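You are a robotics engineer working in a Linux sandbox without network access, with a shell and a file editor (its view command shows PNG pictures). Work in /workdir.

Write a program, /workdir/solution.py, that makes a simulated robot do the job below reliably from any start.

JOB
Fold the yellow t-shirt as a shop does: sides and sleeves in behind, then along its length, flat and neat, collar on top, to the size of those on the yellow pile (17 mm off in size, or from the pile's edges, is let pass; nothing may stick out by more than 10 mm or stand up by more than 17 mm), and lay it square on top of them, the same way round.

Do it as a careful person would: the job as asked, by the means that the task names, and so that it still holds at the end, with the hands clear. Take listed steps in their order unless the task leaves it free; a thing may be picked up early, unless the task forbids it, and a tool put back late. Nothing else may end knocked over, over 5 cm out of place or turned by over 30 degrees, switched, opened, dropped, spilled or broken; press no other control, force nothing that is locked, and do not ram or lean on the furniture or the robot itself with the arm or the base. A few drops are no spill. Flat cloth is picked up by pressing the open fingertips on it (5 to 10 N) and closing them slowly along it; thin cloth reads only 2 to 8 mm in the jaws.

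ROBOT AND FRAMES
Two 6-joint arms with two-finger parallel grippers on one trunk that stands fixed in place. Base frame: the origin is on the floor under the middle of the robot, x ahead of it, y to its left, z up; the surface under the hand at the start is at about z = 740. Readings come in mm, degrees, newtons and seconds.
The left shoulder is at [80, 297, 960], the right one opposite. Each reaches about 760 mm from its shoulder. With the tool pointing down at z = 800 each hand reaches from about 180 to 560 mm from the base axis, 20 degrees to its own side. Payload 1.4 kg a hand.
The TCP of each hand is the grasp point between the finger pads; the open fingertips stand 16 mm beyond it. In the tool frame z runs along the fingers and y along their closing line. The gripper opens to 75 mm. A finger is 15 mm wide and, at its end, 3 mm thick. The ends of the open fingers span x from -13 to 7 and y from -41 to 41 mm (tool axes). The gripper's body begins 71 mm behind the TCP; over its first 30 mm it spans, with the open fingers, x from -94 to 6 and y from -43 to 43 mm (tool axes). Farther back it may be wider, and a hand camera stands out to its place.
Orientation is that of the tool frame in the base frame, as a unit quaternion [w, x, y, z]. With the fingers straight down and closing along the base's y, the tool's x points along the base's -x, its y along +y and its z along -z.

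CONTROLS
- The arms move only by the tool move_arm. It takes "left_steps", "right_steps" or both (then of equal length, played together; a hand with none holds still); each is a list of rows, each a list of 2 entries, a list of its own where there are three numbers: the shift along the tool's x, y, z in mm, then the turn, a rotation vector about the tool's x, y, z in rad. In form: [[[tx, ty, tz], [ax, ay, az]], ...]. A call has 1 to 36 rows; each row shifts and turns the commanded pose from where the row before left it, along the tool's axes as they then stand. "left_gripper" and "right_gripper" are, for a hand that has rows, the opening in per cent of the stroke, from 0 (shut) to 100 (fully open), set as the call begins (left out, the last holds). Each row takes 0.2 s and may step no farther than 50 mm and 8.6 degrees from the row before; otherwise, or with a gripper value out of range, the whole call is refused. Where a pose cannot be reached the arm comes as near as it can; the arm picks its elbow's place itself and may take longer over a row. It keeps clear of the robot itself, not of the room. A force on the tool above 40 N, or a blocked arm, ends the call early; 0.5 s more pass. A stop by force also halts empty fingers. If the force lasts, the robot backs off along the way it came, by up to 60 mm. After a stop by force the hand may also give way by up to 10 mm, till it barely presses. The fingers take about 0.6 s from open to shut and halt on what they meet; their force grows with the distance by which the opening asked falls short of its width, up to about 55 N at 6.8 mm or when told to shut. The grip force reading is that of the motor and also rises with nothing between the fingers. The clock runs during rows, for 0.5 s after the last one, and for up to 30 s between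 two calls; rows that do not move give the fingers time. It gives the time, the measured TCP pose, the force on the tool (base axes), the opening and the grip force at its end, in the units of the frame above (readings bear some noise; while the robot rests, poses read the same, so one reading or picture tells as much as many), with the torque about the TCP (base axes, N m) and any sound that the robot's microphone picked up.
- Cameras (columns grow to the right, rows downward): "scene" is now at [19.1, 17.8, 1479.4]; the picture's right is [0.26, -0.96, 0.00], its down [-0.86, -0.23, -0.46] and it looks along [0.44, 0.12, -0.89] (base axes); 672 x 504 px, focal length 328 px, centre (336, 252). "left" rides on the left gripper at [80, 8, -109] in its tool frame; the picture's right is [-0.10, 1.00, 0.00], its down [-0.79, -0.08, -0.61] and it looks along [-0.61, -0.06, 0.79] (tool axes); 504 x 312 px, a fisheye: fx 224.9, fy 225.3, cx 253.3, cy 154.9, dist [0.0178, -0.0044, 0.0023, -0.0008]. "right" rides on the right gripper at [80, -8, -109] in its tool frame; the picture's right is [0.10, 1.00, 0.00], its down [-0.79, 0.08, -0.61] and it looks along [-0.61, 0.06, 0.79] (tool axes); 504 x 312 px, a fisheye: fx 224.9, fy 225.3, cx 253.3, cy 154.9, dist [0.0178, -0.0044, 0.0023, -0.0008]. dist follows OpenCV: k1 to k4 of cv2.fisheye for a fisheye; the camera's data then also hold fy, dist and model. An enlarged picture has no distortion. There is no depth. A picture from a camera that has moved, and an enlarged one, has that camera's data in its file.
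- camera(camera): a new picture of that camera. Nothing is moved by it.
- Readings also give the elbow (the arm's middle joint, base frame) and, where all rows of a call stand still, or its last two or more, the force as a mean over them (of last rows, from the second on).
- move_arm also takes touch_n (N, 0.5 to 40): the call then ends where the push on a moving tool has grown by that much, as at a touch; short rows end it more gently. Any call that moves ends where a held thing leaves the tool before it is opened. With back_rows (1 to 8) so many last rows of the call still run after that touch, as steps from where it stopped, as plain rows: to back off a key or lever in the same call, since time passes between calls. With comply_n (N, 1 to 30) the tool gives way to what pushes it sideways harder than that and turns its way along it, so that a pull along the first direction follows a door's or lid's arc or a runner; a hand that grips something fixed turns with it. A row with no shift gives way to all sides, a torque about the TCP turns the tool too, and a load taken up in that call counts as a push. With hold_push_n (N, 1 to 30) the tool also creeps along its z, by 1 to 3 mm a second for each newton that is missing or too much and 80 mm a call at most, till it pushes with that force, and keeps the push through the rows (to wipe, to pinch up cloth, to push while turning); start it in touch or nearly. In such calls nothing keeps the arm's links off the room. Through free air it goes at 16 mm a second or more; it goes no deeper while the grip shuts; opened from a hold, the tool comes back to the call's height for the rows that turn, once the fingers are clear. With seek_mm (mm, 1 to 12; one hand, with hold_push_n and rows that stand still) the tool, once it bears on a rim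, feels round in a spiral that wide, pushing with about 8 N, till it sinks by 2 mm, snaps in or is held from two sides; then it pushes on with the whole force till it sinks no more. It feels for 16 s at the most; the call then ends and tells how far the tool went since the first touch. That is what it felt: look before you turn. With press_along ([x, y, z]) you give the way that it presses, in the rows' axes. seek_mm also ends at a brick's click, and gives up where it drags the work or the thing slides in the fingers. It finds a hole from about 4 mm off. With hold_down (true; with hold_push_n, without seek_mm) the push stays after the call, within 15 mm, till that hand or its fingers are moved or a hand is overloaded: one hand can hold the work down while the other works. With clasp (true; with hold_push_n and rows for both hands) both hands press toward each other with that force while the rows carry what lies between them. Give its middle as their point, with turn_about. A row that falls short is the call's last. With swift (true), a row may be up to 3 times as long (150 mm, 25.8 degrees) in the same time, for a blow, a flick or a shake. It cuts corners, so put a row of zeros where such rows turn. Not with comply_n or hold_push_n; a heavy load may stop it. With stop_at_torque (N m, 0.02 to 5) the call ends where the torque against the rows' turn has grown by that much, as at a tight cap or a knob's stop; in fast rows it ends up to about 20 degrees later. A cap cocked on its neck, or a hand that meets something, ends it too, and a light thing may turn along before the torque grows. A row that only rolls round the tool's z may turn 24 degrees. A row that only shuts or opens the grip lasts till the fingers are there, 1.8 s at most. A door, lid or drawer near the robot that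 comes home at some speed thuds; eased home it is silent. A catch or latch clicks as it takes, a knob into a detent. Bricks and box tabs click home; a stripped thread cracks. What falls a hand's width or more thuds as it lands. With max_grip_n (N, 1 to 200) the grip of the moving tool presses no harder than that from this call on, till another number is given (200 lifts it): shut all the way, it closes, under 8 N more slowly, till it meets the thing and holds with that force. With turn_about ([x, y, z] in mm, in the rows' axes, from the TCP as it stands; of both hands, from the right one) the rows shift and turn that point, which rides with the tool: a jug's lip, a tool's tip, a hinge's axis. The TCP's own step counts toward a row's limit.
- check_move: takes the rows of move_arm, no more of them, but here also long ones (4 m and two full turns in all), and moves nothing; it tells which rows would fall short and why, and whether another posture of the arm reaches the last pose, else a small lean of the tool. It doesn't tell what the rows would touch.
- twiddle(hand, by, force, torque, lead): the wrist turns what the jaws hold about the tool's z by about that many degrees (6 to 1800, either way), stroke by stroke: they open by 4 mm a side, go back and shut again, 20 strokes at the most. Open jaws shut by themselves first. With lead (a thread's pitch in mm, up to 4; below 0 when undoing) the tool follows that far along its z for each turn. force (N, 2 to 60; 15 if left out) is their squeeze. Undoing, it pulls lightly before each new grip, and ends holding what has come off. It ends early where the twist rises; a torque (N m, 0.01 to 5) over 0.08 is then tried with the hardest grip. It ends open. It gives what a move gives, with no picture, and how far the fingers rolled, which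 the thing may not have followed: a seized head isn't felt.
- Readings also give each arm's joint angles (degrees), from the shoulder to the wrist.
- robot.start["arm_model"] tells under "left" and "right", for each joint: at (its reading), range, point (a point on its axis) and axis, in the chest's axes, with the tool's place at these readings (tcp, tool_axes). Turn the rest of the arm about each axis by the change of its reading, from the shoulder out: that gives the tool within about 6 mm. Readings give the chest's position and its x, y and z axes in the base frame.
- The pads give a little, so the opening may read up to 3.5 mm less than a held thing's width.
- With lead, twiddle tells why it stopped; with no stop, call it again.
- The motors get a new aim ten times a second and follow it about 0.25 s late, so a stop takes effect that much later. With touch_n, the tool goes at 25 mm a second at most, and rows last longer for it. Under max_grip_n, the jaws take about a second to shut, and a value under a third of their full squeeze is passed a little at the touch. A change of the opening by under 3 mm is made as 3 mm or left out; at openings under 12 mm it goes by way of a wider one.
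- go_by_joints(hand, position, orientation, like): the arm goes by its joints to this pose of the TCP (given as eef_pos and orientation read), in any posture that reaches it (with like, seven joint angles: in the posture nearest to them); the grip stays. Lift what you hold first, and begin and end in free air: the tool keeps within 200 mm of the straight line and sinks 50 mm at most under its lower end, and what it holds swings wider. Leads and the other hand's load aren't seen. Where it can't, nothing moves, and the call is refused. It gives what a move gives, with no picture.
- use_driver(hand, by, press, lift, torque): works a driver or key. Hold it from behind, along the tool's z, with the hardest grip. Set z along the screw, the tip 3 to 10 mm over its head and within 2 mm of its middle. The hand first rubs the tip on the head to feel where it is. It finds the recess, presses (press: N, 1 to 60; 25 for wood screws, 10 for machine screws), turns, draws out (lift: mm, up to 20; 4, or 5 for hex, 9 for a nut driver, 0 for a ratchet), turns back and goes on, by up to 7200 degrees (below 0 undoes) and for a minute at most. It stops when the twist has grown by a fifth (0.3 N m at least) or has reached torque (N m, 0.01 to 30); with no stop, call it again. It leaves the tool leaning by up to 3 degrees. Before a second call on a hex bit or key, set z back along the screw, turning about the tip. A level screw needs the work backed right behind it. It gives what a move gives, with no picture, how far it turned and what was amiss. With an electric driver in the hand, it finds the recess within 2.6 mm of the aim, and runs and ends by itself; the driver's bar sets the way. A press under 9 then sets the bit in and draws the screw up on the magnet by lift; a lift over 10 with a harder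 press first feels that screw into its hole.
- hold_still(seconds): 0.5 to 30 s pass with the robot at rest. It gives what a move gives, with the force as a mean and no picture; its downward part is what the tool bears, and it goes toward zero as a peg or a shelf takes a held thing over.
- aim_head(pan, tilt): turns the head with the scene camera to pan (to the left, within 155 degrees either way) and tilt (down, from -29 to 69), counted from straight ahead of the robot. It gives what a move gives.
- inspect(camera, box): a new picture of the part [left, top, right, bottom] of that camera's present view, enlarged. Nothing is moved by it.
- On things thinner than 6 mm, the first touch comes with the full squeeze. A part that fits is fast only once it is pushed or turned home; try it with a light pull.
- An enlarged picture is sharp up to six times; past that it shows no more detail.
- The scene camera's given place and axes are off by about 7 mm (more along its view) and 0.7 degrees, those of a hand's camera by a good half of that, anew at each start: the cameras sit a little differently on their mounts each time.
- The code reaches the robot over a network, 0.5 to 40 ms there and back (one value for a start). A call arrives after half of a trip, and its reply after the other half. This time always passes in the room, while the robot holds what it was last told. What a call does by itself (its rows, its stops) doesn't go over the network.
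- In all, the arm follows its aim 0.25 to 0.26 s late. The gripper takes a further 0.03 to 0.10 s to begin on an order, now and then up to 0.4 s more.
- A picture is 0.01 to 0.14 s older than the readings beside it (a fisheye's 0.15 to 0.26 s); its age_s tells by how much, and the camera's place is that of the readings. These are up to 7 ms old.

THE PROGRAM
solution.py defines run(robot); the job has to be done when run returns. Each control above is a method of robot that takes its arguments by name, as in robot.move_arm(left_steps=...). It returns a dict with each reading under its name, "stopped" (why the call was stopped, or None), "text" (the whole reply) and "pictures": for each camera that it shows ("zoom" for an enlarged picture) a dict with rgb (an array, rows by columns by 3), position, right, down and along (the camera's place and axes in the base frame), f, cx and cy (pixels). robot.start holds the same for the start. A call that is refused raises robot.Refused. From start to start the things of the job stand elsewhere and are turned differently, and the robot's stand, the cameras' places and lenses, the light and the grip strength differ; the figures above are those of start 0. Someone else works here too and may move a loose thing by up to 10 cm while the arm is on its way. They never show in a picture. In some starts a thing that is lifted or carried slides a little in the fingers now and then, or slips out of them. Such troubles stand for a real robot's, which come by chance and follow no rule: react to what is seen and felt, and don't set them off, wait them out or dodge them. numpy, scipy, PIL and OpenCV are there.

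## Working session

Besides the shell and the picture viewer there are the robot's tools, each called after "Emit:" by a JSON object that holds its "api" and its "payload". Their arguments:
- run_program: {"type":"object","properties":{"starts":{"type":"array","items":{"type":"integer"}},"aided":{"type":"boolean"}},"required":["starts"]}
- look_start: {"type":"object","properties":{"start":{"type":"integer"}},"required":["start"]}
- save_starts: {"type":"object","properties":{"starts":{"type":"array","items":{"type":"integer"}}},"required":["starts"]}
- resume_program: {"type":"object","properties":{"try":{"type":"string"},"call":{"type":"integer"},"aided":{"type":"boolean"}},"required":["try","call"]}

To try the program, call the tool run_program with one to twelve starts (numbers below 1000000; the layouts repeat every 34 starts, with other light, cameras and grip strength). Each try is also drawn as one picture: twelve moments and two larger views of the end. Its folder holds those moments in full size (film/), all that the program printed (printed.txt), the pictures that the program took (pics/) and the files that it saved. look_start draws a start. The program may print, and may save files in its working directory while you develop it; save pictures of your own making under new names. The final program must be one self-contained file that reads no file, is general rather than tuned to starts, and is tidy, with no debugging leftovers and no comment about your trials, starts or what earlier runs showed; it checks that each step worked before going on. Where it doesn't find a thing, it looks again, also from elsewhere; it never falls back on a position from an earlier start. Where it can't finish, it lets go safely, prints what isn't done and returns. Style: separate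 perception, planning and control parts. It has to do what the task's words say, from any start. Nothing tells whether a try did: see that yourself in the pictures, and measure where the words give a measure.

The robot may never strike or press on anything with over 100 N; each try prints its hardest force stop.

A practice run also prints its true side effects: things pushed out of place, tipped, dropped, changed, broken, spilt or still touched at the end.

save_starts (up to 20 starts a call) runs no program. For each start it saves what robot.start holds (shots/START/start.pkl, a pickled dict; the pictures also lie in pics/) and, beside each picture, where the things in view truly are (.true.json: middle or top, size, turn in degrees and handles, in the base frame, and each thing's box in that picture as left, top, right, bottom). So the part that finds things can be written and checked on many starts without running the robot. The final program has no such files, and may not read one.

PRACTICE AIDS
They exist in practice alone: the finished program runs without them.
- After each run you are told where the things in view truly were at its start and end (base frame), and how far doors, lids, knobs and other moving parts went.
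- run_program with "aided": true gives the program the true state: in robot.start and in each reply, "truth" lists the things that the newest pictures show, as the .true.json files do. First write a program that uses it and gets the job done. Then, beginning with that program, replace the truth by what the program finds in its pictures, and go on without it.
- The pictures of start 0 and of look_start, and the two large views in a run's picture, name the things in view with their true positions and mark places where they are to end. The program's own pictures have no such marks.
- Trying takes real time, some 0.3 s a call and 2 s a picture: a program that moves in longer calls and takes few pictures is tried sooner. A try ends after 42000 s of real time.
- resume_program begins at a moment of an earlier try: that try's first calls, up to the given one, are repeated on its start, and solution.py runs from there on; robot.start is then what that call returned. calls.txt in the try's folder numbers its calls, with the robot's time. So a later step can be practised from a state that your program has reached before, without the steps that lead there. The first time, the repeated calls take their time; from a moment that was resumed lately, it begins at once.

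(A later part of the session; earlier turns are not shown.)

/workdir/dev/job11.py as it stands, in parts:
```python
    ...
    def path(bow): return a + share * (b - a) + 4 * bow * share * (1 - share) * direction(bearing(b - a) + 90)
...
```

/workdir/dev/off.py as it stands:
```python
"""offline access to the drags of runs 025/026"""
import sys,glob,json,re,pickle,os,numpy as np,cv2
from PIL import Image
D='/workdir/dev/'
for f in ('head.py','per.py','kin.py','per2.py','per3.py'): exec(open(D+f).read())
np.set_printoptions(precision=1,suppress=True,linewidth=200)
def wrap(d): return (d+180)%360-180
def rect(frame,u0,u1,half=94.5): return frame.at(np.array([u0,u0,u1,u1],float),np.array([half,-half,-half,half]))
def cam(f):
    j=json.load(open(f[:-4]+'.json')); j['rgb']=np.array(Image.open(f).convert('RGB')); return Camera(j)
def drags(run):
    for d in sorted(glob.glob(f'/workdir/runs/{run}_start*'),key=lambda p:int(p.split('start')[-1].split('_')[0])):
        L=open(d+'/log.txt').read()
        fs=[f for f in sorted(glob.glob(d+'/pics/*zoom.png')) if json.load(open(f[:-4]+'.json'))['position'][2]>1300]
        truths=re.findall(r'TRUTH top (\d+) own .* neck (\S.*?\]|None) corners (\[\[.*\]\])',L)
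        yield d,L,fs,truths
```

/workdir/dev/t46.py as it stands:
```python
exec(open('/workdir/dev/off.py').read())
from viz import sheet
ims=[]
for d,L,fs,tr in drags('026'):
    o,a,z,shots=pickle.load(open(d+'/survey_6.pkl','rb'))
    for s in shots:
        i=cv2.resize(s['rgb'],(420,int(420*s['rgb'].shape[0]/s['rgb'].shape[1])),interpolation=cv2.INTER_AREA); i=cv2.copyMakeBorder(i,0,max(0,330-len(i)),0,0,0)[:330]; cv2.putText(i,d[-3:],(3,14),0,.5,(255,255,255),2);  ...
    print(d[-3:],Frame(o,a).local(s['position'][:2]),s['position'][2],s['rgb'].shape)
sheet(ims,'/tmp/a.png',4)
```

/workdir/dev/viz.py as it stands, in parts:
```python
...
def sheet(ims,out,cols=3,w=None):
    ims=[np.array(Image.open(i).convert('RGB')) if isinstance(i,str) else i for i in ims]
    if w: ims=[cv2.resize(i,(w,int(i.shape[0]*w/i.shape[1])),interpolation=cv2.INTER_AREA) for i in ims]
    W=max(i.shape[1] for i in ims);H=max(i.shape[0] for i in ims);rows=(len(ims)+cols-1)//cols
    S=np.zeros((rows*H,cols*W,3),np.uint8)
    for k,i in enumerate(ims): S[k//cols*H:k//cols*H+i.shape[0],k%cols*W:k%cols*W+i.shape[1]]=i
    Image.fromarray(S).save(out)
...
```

```bash
cd /workdir/runs/027_start3; cat log.txt | cut -c1-330 | sed -E 's/tip=\[[^]]*\] //; s/ F=.*//' | awk '/^\[/{printf "\n%s", $0; next} /^    [lr] /{printf "%s", $0; next} {printf "\n%s", $0}' | sed -E 's/ real=[0-9]+ gap=[0-9]+//'
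```

```text
[plain A] t=2.7    l e=[-3.   1.1 -3.3] h/l/t=11/9/0    r e=[-2.7 -1.  -2.2] h/l/t=-10/10/-0
[plain B] t=4.1    l e=[ 1.7 -0.4  2.5] h/l/t=29/11/-0    r e=[-1.   0.  -3.8] h/l/t=9/10/0
[plain A2] t=5.6    l e=[-2.9  1.3 -1.2] h/l/t=10/9/0    r e=[-4.6 -2.2 -2.2] h/l/t=-10/9/-1
sync left dt 0.70 stopped None moved {'left': array([-1.7,  0.5, -0.4]), 'right': array([-0.3,  0.1, -0.2])} off [10.1  1.8 -4.8] keys ['stopped', 'text', 't', 'head pan, tilt', 'truth', 'pictures']
t: 6.3
left_eef_pos: [371.2, 200.7, 875.0]
left_orientation: [0.079, -0.082, 0.993, 0.01]
left_contact_force: [3.1, -1.1, 0.0]
left_ft_torque: [0.0, -0.07, 0.06]
left_opening: 74.9
left_gripper_force: 0.1
left_joint angles: [16.6, 17.1, 0.0, 108.3, 46.6, 94.4, 25.7]
left_elbow: [153.9, 272.1, 1211.9]
right_eef_pos: [410.7, -201.2, 874.5]
right_orientation: [0.077, 0.092, 0.993, -0.011]
right_contact_force: [3.0, 1.2, -0.5]
right_ft_torque: [0.03, -0.02, 0.05]
right_opening: 74.9
right_gripper_force: 0.0
right_joint angles: [14.8, 25.1, 0.0, 97.2, 49.9, 94.3, 25.1]
right_elbow: [186.9, -266.1, 1199.1]
chest position: [-0.1, -0.1, 960.1]
chest axes: [[1.0, 0.0, 0.0], [0.0, 1.0, 0.0], [0.0, 0.0, 1.0]]
head pan, tilt: [-10.0, 59.9]
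[after sync left] t=6.3    l e=[-4.7  1.7 -2. ] h/l/t=10/9/0    r e=[-4.8 -2.1 -2.2] h/l/t=-11/9/-1
[sync left A] t=7.4    l e=[ 3.7 -1.6  1.6] h/l/t=11/10/-1    r e=[4.8 0.7 0.4] h/l/t=-9/11/0
[sync left B] t=8.7    l e=[-4.7  0.3 -3.6] h/l/t=29/10/1    r e=[ 0.5 -0.2 -2.6] h/l/t=10/10/0
[sync left A2] t=10.2    l e=[-2.9 -0.  -2. ] h/l/t=10/9/0    r e=[-5.5 -1.5 -1.3] h/l/t=-10/9/-0
sync right dt 0.80 stopped None moved {'left': array([-1.6,  0.4,  0.2]), 'right': array([-1.4, -0.4, -0.7])} off [ 3.9  5.7 -7. ] keys ['stopped', 'text', 't', 'head pan, tilt', 'truth', 'pictures']
[sync right A] t=12.0    l e=[ 1.4 -0.7 -0.3] h/l/t=11/10/-0    r e=[ 3.3 -2.  -0.7] h/l/t=-10/11/-0
[sync right B] t=13.3    l e=[-1.2 -1.3 -1.3] h/l/t=30/10/-0    r e=[ 3.3  1.9 -1.1] h/l/t=9/11/0
[sync right A2] t=14.9    l e=[-4.3  1.5 -2.4] h/l/t=10/9/0    r e=[-4.7 -1.9 -0.9] h/l/t=-10/9/-1
[desync A] t=16.6    l e=[ 1.2  0.3 -0.4] h/l/t=11/10/-0    r e=[-27.  -14.2   2.5] h/l/t=-10/4/-3
[desync B] t=17.9    l e=[-0.5 -0.1 -0.1] h/l/t=30/10/-0    r e=[-17.6 -11.3   3.1] h/l/t=9/5/-1
[desync A2] t=19.4    l e=[-3.2  1.8 -2.5] h/l/t=10/9/0    r e=[-20.1 -14.3   6.9] h/l/t=-10/5/-3
sync right dt 0.80 stopped None moved {'left': array([-2.1,  0.5, -0.8]), 'right': array([ 2.7,  3.7, -9.5])} off [-5.4 -2.5 -7.5] keys ['stopped', 'text', 't', 'head pan, tilt', 'truth', 'pictures']
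[after] t=20.2    l e=[-5.1  2.2 -3.2] h/l/t=9/9/0    r e=[-17.1 -10.5  -2.7] h/l/t=-11/6/-3
[resync A] t=21.2    l e=[-0.8  0.7 -2.1] h/l/t=11/10/-0    r e=[-3.4 -1.7 -1.8] h/l/t=-10/10/-0
[resync B] t=22.5    l e=[ 1.2 -0.7  0.6] h/l/t=30/10/-0    r e=[ 0.2  0.5 -0.4] h/l/t=9/10/0
[resync A2] t=24.0    l e=[-5.5  1.2 -1.3] h/l/t=10/10/0    r e=[-5.8 -1.8 -1.3] h/l/t=-10/9/-1
sync right dt 0.80 stopped None moved {'left': array([-0.6,  0.2,  0.1]), 'right': array([-0.2,  1.6, -0.8])} off [-0.2  1.6 -0.8] keys ['stopped', 'text', 't', 'head pan, tilt', 'truth', 'pictures']
[sync to measured A] t=25.7    l e=[-0.6 -1.3 -1.1] h/l/t=11/10/-0    r e=[2.8 0.8 0.1] h/l/t=-9/11/0
[sync to measured B] t=27.1    l e=[ 0.4  0.1 -0.8] h/l/t=30/10/0    r e=[ 0.6 -0.6 -1.3] h/l/t=10/10/0
[sync to measured A2] t=28.6    l e=[-4.2  1.7 -2.4] h/l/t=10/9/0    r e=[-5.2 -1.  -1.9] h/l/t=-10/9/-1
  STOP stopped in row 2 (right hand): the force on the tool changed by as much as was asked; the commanded pose now lies on the row's line, as far along as the tool got
[find command A] t=30.6    l e=[ 1.1  0.1 -1.7] h/l/t=11/10/-0    r e=[ 5.1  0.8 -1.5] h/l/t=-9/11/0
[find command B] t=32.0    l e=[ 0.5 -1.6 -0.2] h/l/t=30/10/0    r e=[7.2 0.3 0. ] h/l/t=9/12/0
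[find command A2] t=33.5    l e=[-3.8 -0.1 -1.6] h/l/t=10/9/0    r e=[-1.1 -3.4 -1.2] h/l/t=-10/10/-1
  STOP stopped in row 2 (right hand): the force on the tool changed by as much as was asked; the commanded pose now lies on the row's line, as far along as the tool got
[find command 2 A] t=35.8    l e=[ 3.4 -1.   1. ] h/l/t=11/10/-0    r e=[ 4.2  1.6 -0.9] h/l/t=-9/11/0
[find command 2 B] t=37.1    l e=[-2.7 -0.8 -1.6] h/l/t=30/10/0    r e=[ 4.9  0.9 -1.5] h/l/t=9/11/-0
[find command 2 A2] t=38.6    l e=[-2.   0.4  0.4] h/l/t=10/9/0    r e=[-2.4 -2.  -2.8] h/l/t=-10/9/-1
sync left dt 0.80 stopped None moved {'left': array([ 0.9, -0.2,  2.4]), 'right': array([0.2, 0.4, 0. ])} off [-0.7  2.  -9.2] keys ['stopped', 'text', 't', 'head pan, tilt', 'truth', 'pictures']
sync right dt 0.70 stopped None moved {'left': array([0. , 0. , 0.1]), 'right': array([0. , 1.7, 0. ])} off [ 0.6 -8.  -1.5] keys ['stopped', 'text', 't', 'head pan, tilt', 'truth', 'pictures']
[park] t=44.7    l e=[-1.7 -3.3  0.3] h/l/t=69/9/-0    r e=[ 0.1  5.5 -2.3] h/l/t=-81/9/0
[parked A] t=49.3    l e=[-0.7 -0.6 -3.4] h/l/t=10/10/-0    r e=[ 4.4  2.6 -1.9] h/l/t=-10/11/0
[parked B] t=51.0    l e=[ 0.9 -0.5  1.8] h/l/t=30/11/0    r e=[-1.7  0.7 -1.3] h/l/t=10/10/0
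[parked A2] t=52.6    l e=[-2.9  0.7 -1.1] h/l/t=10/9/0    r e=[-5.1 -1.3 -3. ] h/l/t=-10/9/-1
[close] t=59.2    l e=[-2.3  0.9  0.2] h/l/t=-66/33/-1    r e=[-0.1  0.  -0.5] h/l/t=114/25/-0
sync left dt 0.80 stopped None moved {'left': array([ 0.8,  1. , -1.3]), 'right': array([2.1, 0.7, 0. ])} off [ 0.8  1.  -1.3] keys ['stopped', 'text', 't', 'head pan, tilt', 'truth', 'pictures']
sync right dt 0.70 stopped None moved {'left': array([-0.1, -0.1,  0. ]), 'right': array([ 0. , -0.1, -0.4])} off [ 0.  -0.1 -0.4] keys ['stopped', 'text', 't', 'head pan, tilt', 'truth', 'pictures']
[close 2] t=60.7    l e=[-1.   2.  -0.8] h/l/t=-65/33/-1    r e=[ 2.3  0.4 -1.3] h/l/t=113/25/-0
[out] t=62.5    l e=[ 1.5  1.  -4.7] h/l/t=-65/32/0    r e=[ 0.8  0.2 -1.1] h/l/t=114/25/-0
```

```bash
cd /workdir/dev
python3 - <<'EOF'
import glob,json,numpy as np,cv2
from PIL import Image
from viz import sheet
ims=[]
for s in (637,590,696):
    fs=sorted(glob.glob(f'/workdir/runs/026_start{s}/pics/*_right.png'))
    for f in fs[-2:]+[fs[-4]]:
        ims.append(np.array(Image.open(f).convert('RGB')))
sheet(ims,'/tmp/a.png',3)
EOF
python3 t46.py >/dev/null; cp /tmp/a.png /tmp/b.png; python3 - <<'EOF'
import glob,json,numpy as np,cv2,sys
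sys.path.insert(0,'/workdir/dev')
from PIL import Image
from viz import sheet
ims=[]
for s in (637,590,696):
    fs=sorted(glob.glob(f'/workdir/runs/026_start{s}/pics/*_right.png'))
    for f in fs[-2:]+[fs[-4]]:
        ims.append(np.array(Image.open(f).convert('RGB')))
sheet(ims,'/tmp/a.png',3)
EOF
```

```text
(no output)
```

View /tmp/a.png

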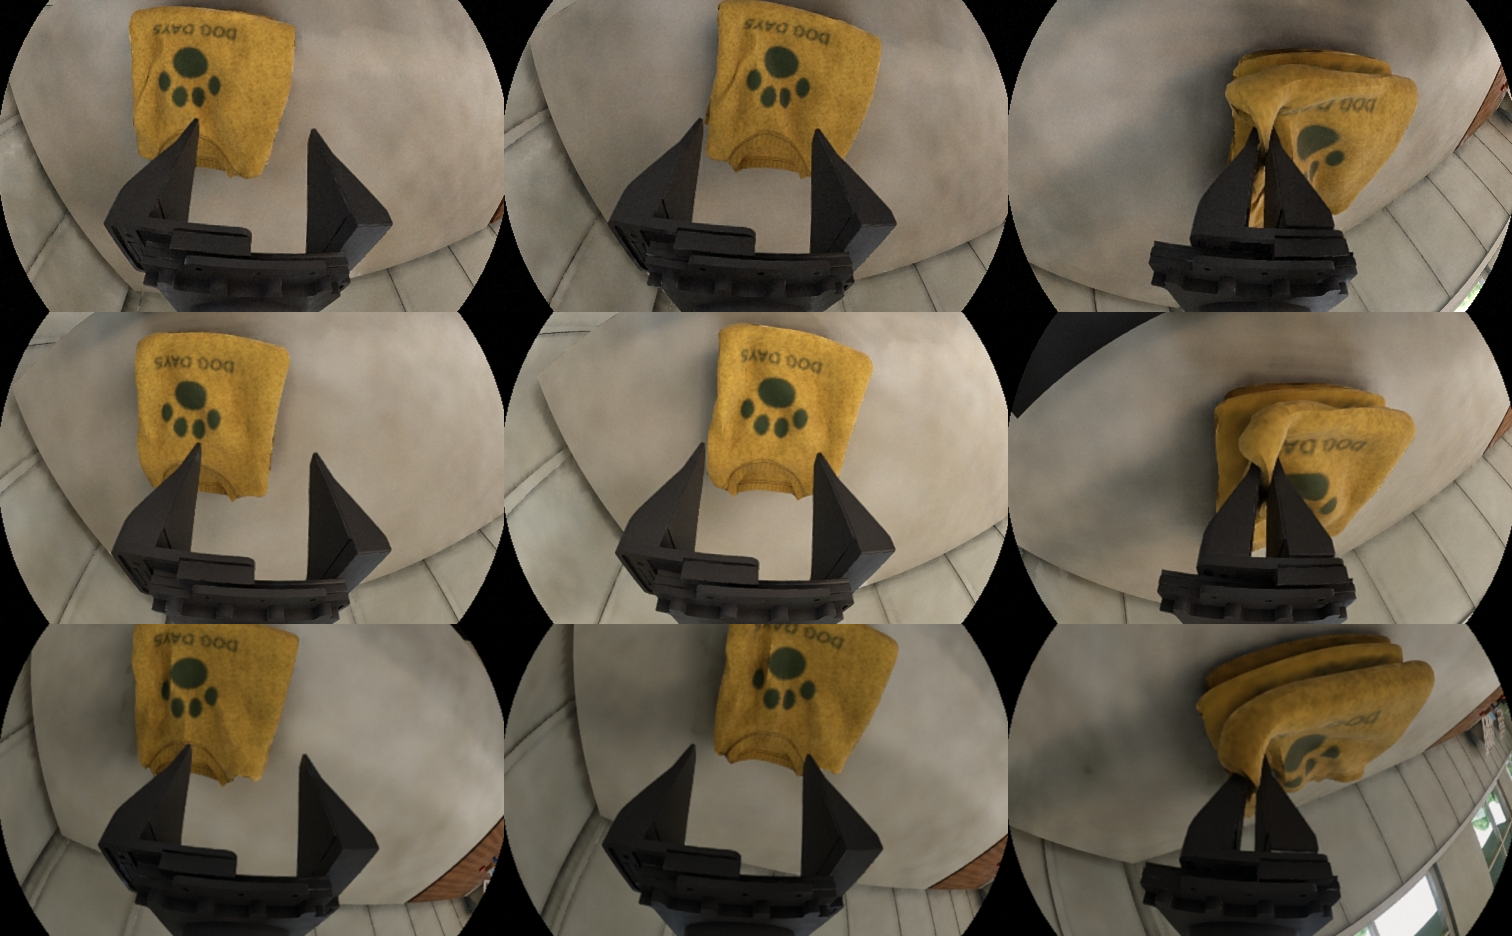

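```bash
cd /workdir/runs; for d in 026_start*; do echo "$d $(grep -E '^  got' $d/log.txt | tr '\n' ' ' | cut -c1-130) | $(grep -A1 -E '^\[shut' $d/log.txt | grep -o 'o=.*' | tr '\n' ' ') $(grep 'stage at' $d/log.txt | cut -c1-45) $(grep -E '^7:' $d/log.txt | sed -E 's/.*shift (.*) left.*/\1/')"; done; for d in 026_start*; do grep -E "^(0|1|2):" $d/log.txt | tr '\n' ' '; grep START $d/log.txt; done; grep -h PILE 02[56]*/log.txt | sed 's/.*share//' | tr '\n' ' '
```

```text
026_start462   got [127.  -60.1] edge -85.91365397785768 at 124.08634602214232   got [152.4 -59.1] edge -85.0 at 158  | o=9.0 o=6.3    stage at 124 got 127 span 134 turn -38 to [ [-1.   5.5] 0.6
026_start508   got [ 93.1 -62.6] edge -88.0 at 95.11425351520913   got [139.8 -56.5] edge -85.0 at 144  | o=7.3 o=6.7    stage at 95 got 93 span 182 turn -36 to [22 [-1.   3.6] 0.3
026_start534   got [159.  -60.7] edge -90.0 at 156.86148243519915   got [148.7 -65.1] edge -91.0 at 158  | o=6.8 o=6.0    stage at 157 got 159 span 168 turn -50 to [ [ -7. -10.] 4.7
026_start551   got [159.4 -58.1] edge -81.20062299238703 at 150.20062299238703   got [ 45.4 -69.6] edge -91.0 at 50  | o=7.1 o=6.5    stage at 150 got 159 span 455 turn -55 to [ [-7.  12.8] 1.6
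026_start590   got [128.1 -60.4] edge -87.0 at 134.53997564426172   got [ 49.  -70.7] edge -92.0 at 50  | o=6.8 o=6.1    stage at 135 got 128 span 311 turn 0 to [ 5 [15.  16.8] -4.9
026_start637   got [131.2 -75. ] edge -100.0 at 129.03390200469255   got [ 53.5 -82.4] edge -100.0 at 50  | o=8.2 o=6.2    stage at 129 got 131 span 336 turn -2 to [  [ 4.  13.3] -3.0
026_start651   got [125.2 -66.6] edge -89.0 at 132.4242921107387   got [ 55.4 -84.9] edge -93.0 at 50  | o=6.6 o=3.5    stage at 132 got 125 span 509 turn -20 to [ [ 6.  21.6] -0.5
026_start696   got [ 93.2 -69. ] edge -92.0 at 98.18109504062576   got [ 48.2 -76. ] edge -98.0 at 50  | o=5.7 o=5.8    stage at 98 got 93 span 310 turn 29 to [ 53 [ 9.9 21.3] -3.4
026_start731   got [107.8 -69.3] edge -95.20104684800543 at 104.79895315199457   got [ 55.1 -70.2] edge -99.0 at 50  | o=7.4 o=6.5    stage at 105 got 108 span 249 turn 8 to [ 4 [ 9.  10.8] -1.6
026_start751   got [127.7 -63.5] edge -89.0 at 123.40759813307665   got [ 51.4 -71.2] edge -91.0 at 50  | o=6.5 o=5.8    stage at 123 got 128 span 265 turn 1 to [ 4 [10.   1.5] 4.2
026_start804   got [147.9 -62.8] edge -90.0 at 148.85420781349046   got [ 50.1 -70.1] edge -90.0 at 50  | o=5.6 o=5.2    stage at 149 got 148 span 252 turn -25 to [ [6.  2.3] 3.3
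026_start844   got [119.5 -64.3] edge -91.15363827128756 at 122.84636172871244   got [ 50.1 -65.1] edge -91.0 at 50  | o=6.4 o=5.9    stage at 123 got 120 span 363 turn -21 to [ [2.  5.5] 2.3
0: shift [-1.  -0.1] 0.0 share 1.00 strain 0.2 1: shift [ 4.9 17.7] -1.8 share 0.96 strain 0.9 2: shift [-3.6 -7.5] 0.3 share 1.00 strain 0.6 START [294.9 -11.1] 14.4 pile [ 517.1 -342.2] -16.4
0: shift [1.2 1. ] -0.2 share 1.00 strain 0.2 1: shift [ 13.5 -24.8] 5.0 share 0.99 strain 1.1 2: shift [-9.9 -7.4] 0.9 share 0.99 strain 1.0 START [273.9 -32.2] 21.6 pile [ 435.  -311.7] -11.6
0: shift [-1.5 -0.3] 0.0 share 1.00 strain 0.1 1: shift [14.5 -6.2] 2.5 share 1.00 strain 1.1 2: shift [-0.1 -4.5] 1.0 share 0.99 strain 0.7 START [277.2  76.6] 9.1 pile [ 520.4 -418.1] -24.8
0: shift [-1.  0.] 0.0 share 1.00 strain 0.2 1: shift [ 18.4 -12. ] 0.5 share 1.00 strain 0.9 2: shift [-3.7 -9.8] 0.5 share 1.00 strain 0.6 START [192.4 -29.7] 3.8 pile [ 287.2 -405.4] -26.8
0: shift [ 1.6 -0.1] 0.1 share 1.00 strain 0.1 1: shift [ 1.5 -8. ] 1.5 share 0.97 strain 0.8 2: shift [-4.9 -8. ] 1.7 share 1.00 strain 0.6 START [238.7   5.6] 21.9 pile [ 353.9 -340.4] -20.1
0: shift [-1.6 -0.3] 0.0 share 0.99 strain 0.2 1: shift [15.3  8.7] -1.7 share 0.97 strain 1.0 2: shift [-14.8   3.2] -0.4 share 0.98 strain 0.6 START [230.5   4.3] -2.6 pile [ 364.  -345.1] -13.7
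0: shift [-2.3 -0.4] 0.1 share 1.00 strain 0.2 1: shift [20.9 -0.4] 0.4 share 0.99 strain 1.2 2: shift [ -6.1 -10.8] 0.8 share 0.99 strain 0.7 START [ 232.4 -114.3] 17.6 pile [ 364.3 -520.9] -17.9
0: shift [ 3.9 -1.3] 0.2 share 1.00 strain 0.2 1: shift [16.9  0.5] 1.0 share 0.95 strain 1.0 2: shift [ -4.4 -17. ] 2.4 share 0.99 strain 0.7 START [ 261.  -104.2] 21.3 pile [ 451.7 -461.3] 14.6
0: shift [-0.7  0.5] -0.3 share 1.00 strain 0.2 1: shift [33.3  0.4] -1.0 share 0.99 strain 0.7 2: shift [ -8.7 -15.9] 1.2 share 1.00 strain 0.6 START [243.1 -29.5] -15.5 pile [ 365.2 -505.3] 28.5
0: shift [-0.7 -0.4] -0.0 share 1.00 strain 0.1 1: shift [23.1 -9.1] 3.5 share 0.95 strain 1.4 2: shift [-15.9  -1.3] 1.5 share 0.99 strain 0.8 START [245.4 -63.9] 10.9 pile [ 362.8 -378.2] 5.6
0: shift [1.3 0.5] -0.1 share 1.00 strain 0.2 1: shift [19.  -5.1] 3.8 share 0.99 strain 1.2 2: shift [ -5.1 -25.3] 3.3 share 0.94 strain 0.9 START [322.2  -7. ] 25.8 pile [ 322.4 -381.5] 1.9
0: shift [ 2.2 -0.2] 0.0 share 1.00 strain 0.2 1: shift [13.3  4.3] 0.1 share 0.97 strain 0.6 2: shift [ -3.4 -13.1] 1.4 share 0.99 strain 0.7 START [ 249.  -115.6] 21.7 pile [ 303.1 -511.2] 6.3
 1.00  1.00  1.00  1.00  1.00  1.00  1.00  1.00  1.00  0.98  1.00  1.00  1.00  1.00  1.00  1.00  1.00  1.00  1.00  1.00  1.00  1.00  1.00  1.00 
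```

```bash
cd /workdir/runs; for s in 462 508 534; do echo $s; sed -n '/drag at/,$p' 026_start$s/log.txt | grep -E "drag at|TRUE ERROR|PRINT" | cut -c1-150; done; python3 -V; cd ../dev; python3 t44.py | cut -c1-150
```

```text
462
  drag at 158 grip [155.4 -61.1] span 332 turn -1 slip [-3.2 -2.  -1.3 -0.8 -0.4] end -2.0 T [ 410.8 -311.2] -16.6 clamp [-0.8 10.4]
  PRINT b [-52.8  41.8] -10.2 score 0.73 grip in it [146.5 -37. ] planned -1.8
  PRINT d [-15.1   3.6] -1.7 score 0.79 grip in it [160.1 -58.3] planned 0.0
  TRUE ERROR [-12.1  19.6] 16.2
  PRINT e [-15.2 -13.2] -11.0 score 0.81 grip in it [164.5 -58.2] planned 0.0
  TRUE ERROR [-9.1  1.1] 7.4
  PRINT f [-13.5 -17.3] -13.3 score 0.81 grip in it [165.2 -56.9] planned 0.0
  TRUE ERROR [-6.6 -3.3] 4.9
  TRUE ERROR [-6.4 -1.8] 5.4
  PRINT end [-14.7 -13.2] -7.9 score 0.82
508
  drag at 144 grip [142.8 -58.5] span 259 turn -0 slip [-1.1 -1.3 -1.5 -1.6 -1.7] end -2.0 T [ 326.4 -290.2] -11.5 clamp [-0.9 10. ]
  PRINT b [-44.4  59.2] 7.7 score 0.71 grip in it [124.3 -47.7] planned -1.3
  PRINT d [-12.1  -6. ] -3.4 score 0.64 grip in it [143.4 -44.8] planned 0.0
  TRUE ERROR [-10.8  13.9] 7.0
  PRINT e [ -5.2 -13.1] -8.3 score 0.64 grip in it [144.  -46.4] planned 0.0
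  TRUE ERROR [-10.4  13.2] 5.6
  PRINT f [  5.2 -29.7] -13.2 score 0.65 grip in it [143.9 -46.8] planned 0.0
  TRUE ERROR [-8.2 14.4] 5.1
  TRUE ERROR [-7.7 13.5] 4.1
  PRINT end [  5.1 -25.3] -6.4 score 0.68
534
  drag at 158 grip [151.7 -67.1] span 339 turn -5 slip [ 21.1   6.7  -3.1  -9.8 -13.9] end -2.0 T [ 417.9 -371.1] -24.8 clamp [-0.9 10.1]
  PRINT b [-39.9  54.8] 0.1 score 0.71 grip in it [144.8 -44.5] planned 4.7
  PRINT d [-12.6   6.5] 5.6 score 0.91 grip in it [153.4 -69.4] planned 0.0
  TRUE ERROR [-7.1 18.5] 8.4
  PRINT e [-17.2  -9.7] -5.0 score 0.90 grip in it [156.8 -66.4] planned 0.0
  TRUE ERROR [-8.6  2.6] 0.9
  PRINT f [-10.4 -13. ] -1.1 score 0.87 grip in it [153.6 -68.5] planned 0.0
  TRUE ERROR [-3.4 -1.6] 2.2
  TRUE ERROR [-3.9 -1.6] 2.0
  PRINT end [-12.8 -11.9] -1.7 score 0.88
Python 3.13.15
/025_start44 a M [228.3 133.4] ang -10 sh 0.92 true [226.2 127. ] b M [161.2  92.6] ang -14 sh 0.92 true [161.6  89.2] | tipb [-0.1  2.3] tipd [-68.9 
025_start206 a M [210.  130.3] ang -16 sh 0.93 true [208.5 127. ] b M [137.3 114.2] ang 1 sh 0.81 true [133.8 113.5] | tipb [-31.6  -2.6] tipd [-87.8 
025_start257 a M [219.1  12.6] ang -70 sh 0.54 true [205.7 157.1] b M [158.2  93. ] ang 3 sh 0.80 true [159.5  90.7] | tipb [ 12.5 -28.2] tipd [-67.9 
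025_start272 a M [221.7 132.5] ang -10 sh 1.00 true [219.5 130.1] b M [150.9 110.9] ang -3 sh 0.88 true [148.4 106.8] | tipb [4.4 4.6] tipd [-63.7 -53
025_start311 a M [224.6 165. ] ang -4 sh 0.80 true [220.6 162.1] b M [146.5 132.3] ang -3 sh 0.79 true [142.4 128. ] | tipb [ 6.7 12.9] tipd [-49.8 -5
025_start390 a M [221.2 158.2] ang 6 sh 0.90 true [224.3 152.7] b M [166.7  88.8] ang -6 sh 0.81 true [166.2  86.3] | tipb [  9.4 -13.5] tipd [-72.6 -
025_start425 a M [242.9 116.9] ang -22 sh 0.98 true [249.2 110.3] b M [179.7  62.3] ang -27 sh 0.75 true [178.8  60.1] | tipb [3.2 9.7] tipd [-66.  -5
026_start551 b M [146.9  91.7] ang -1 sh 0.76 true [143.9  91.5] | tipb [-17.3 -19.2] tipd [-85.8 -62.5] d: M [89.2 53.8] [87.2 56.4] ang 0.2 centre [
026_start590 b M [152.6  94.5] ang 1 sh 0.87 true [136.8  92.8] | tipb [ 12.4 -28.9] tipd [-64.9 -62.6] d: M [100.8  47.3] [98.4 46.3] ang -4.3 centre
026_start637 b M [148.3 104.2] ang 3 sh 0.85 true [139.2 103.4] | tipb [  7.3 -24. ] tipd [-59.7 -74.1] d: M [95.8 58.6] [94.8 58.4] ang 0.1 centre [ 
026_start696 b M [139.7 111.3] ang 25 sh 0.64 true [140.6  95.1] | tipb [ 11.1 -28.6] tipd [-62.6 -69.8] d: M [98.9 58.4] [94.4 56.7] ang -0.1 centre 
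026_start731 b M [137.3 123. ] ang -3 sh 0.83 true [139.7 115.5] | tipb [-14.9   1.4] tipd [-61.7 -63. ] d: M [97.3 85.5] [92.9 84.1] ang 3.3 centre [
026_start751 b M [175.2  45.2] ang -15 sh 0.75 true [180.4  47.6] | tipb [ 11.9 -25.1] tipd [-62.7 -64.8] d: M [119.3  33.5] [116.3  28. ] ang -9.3 ce
026_start804 b M [163.6  91.2] ang -6 sh 0.96 true [163.   89.1] | tipb [ 1.1 -9.8] tipd [-64.9 -59.9] d: M [115.6  57.4] [117.3  54. ] ang -4.2 centr
026_start844 b M [148.8  99.6] ang -2 sh 0.83 true [140.8  97.2] | tipb [ 0.6 -7.7] tipd [-62.3 -58.6] d: M [99.7 62.5] [99.9 62.2] ang -0.3 centre [1
```

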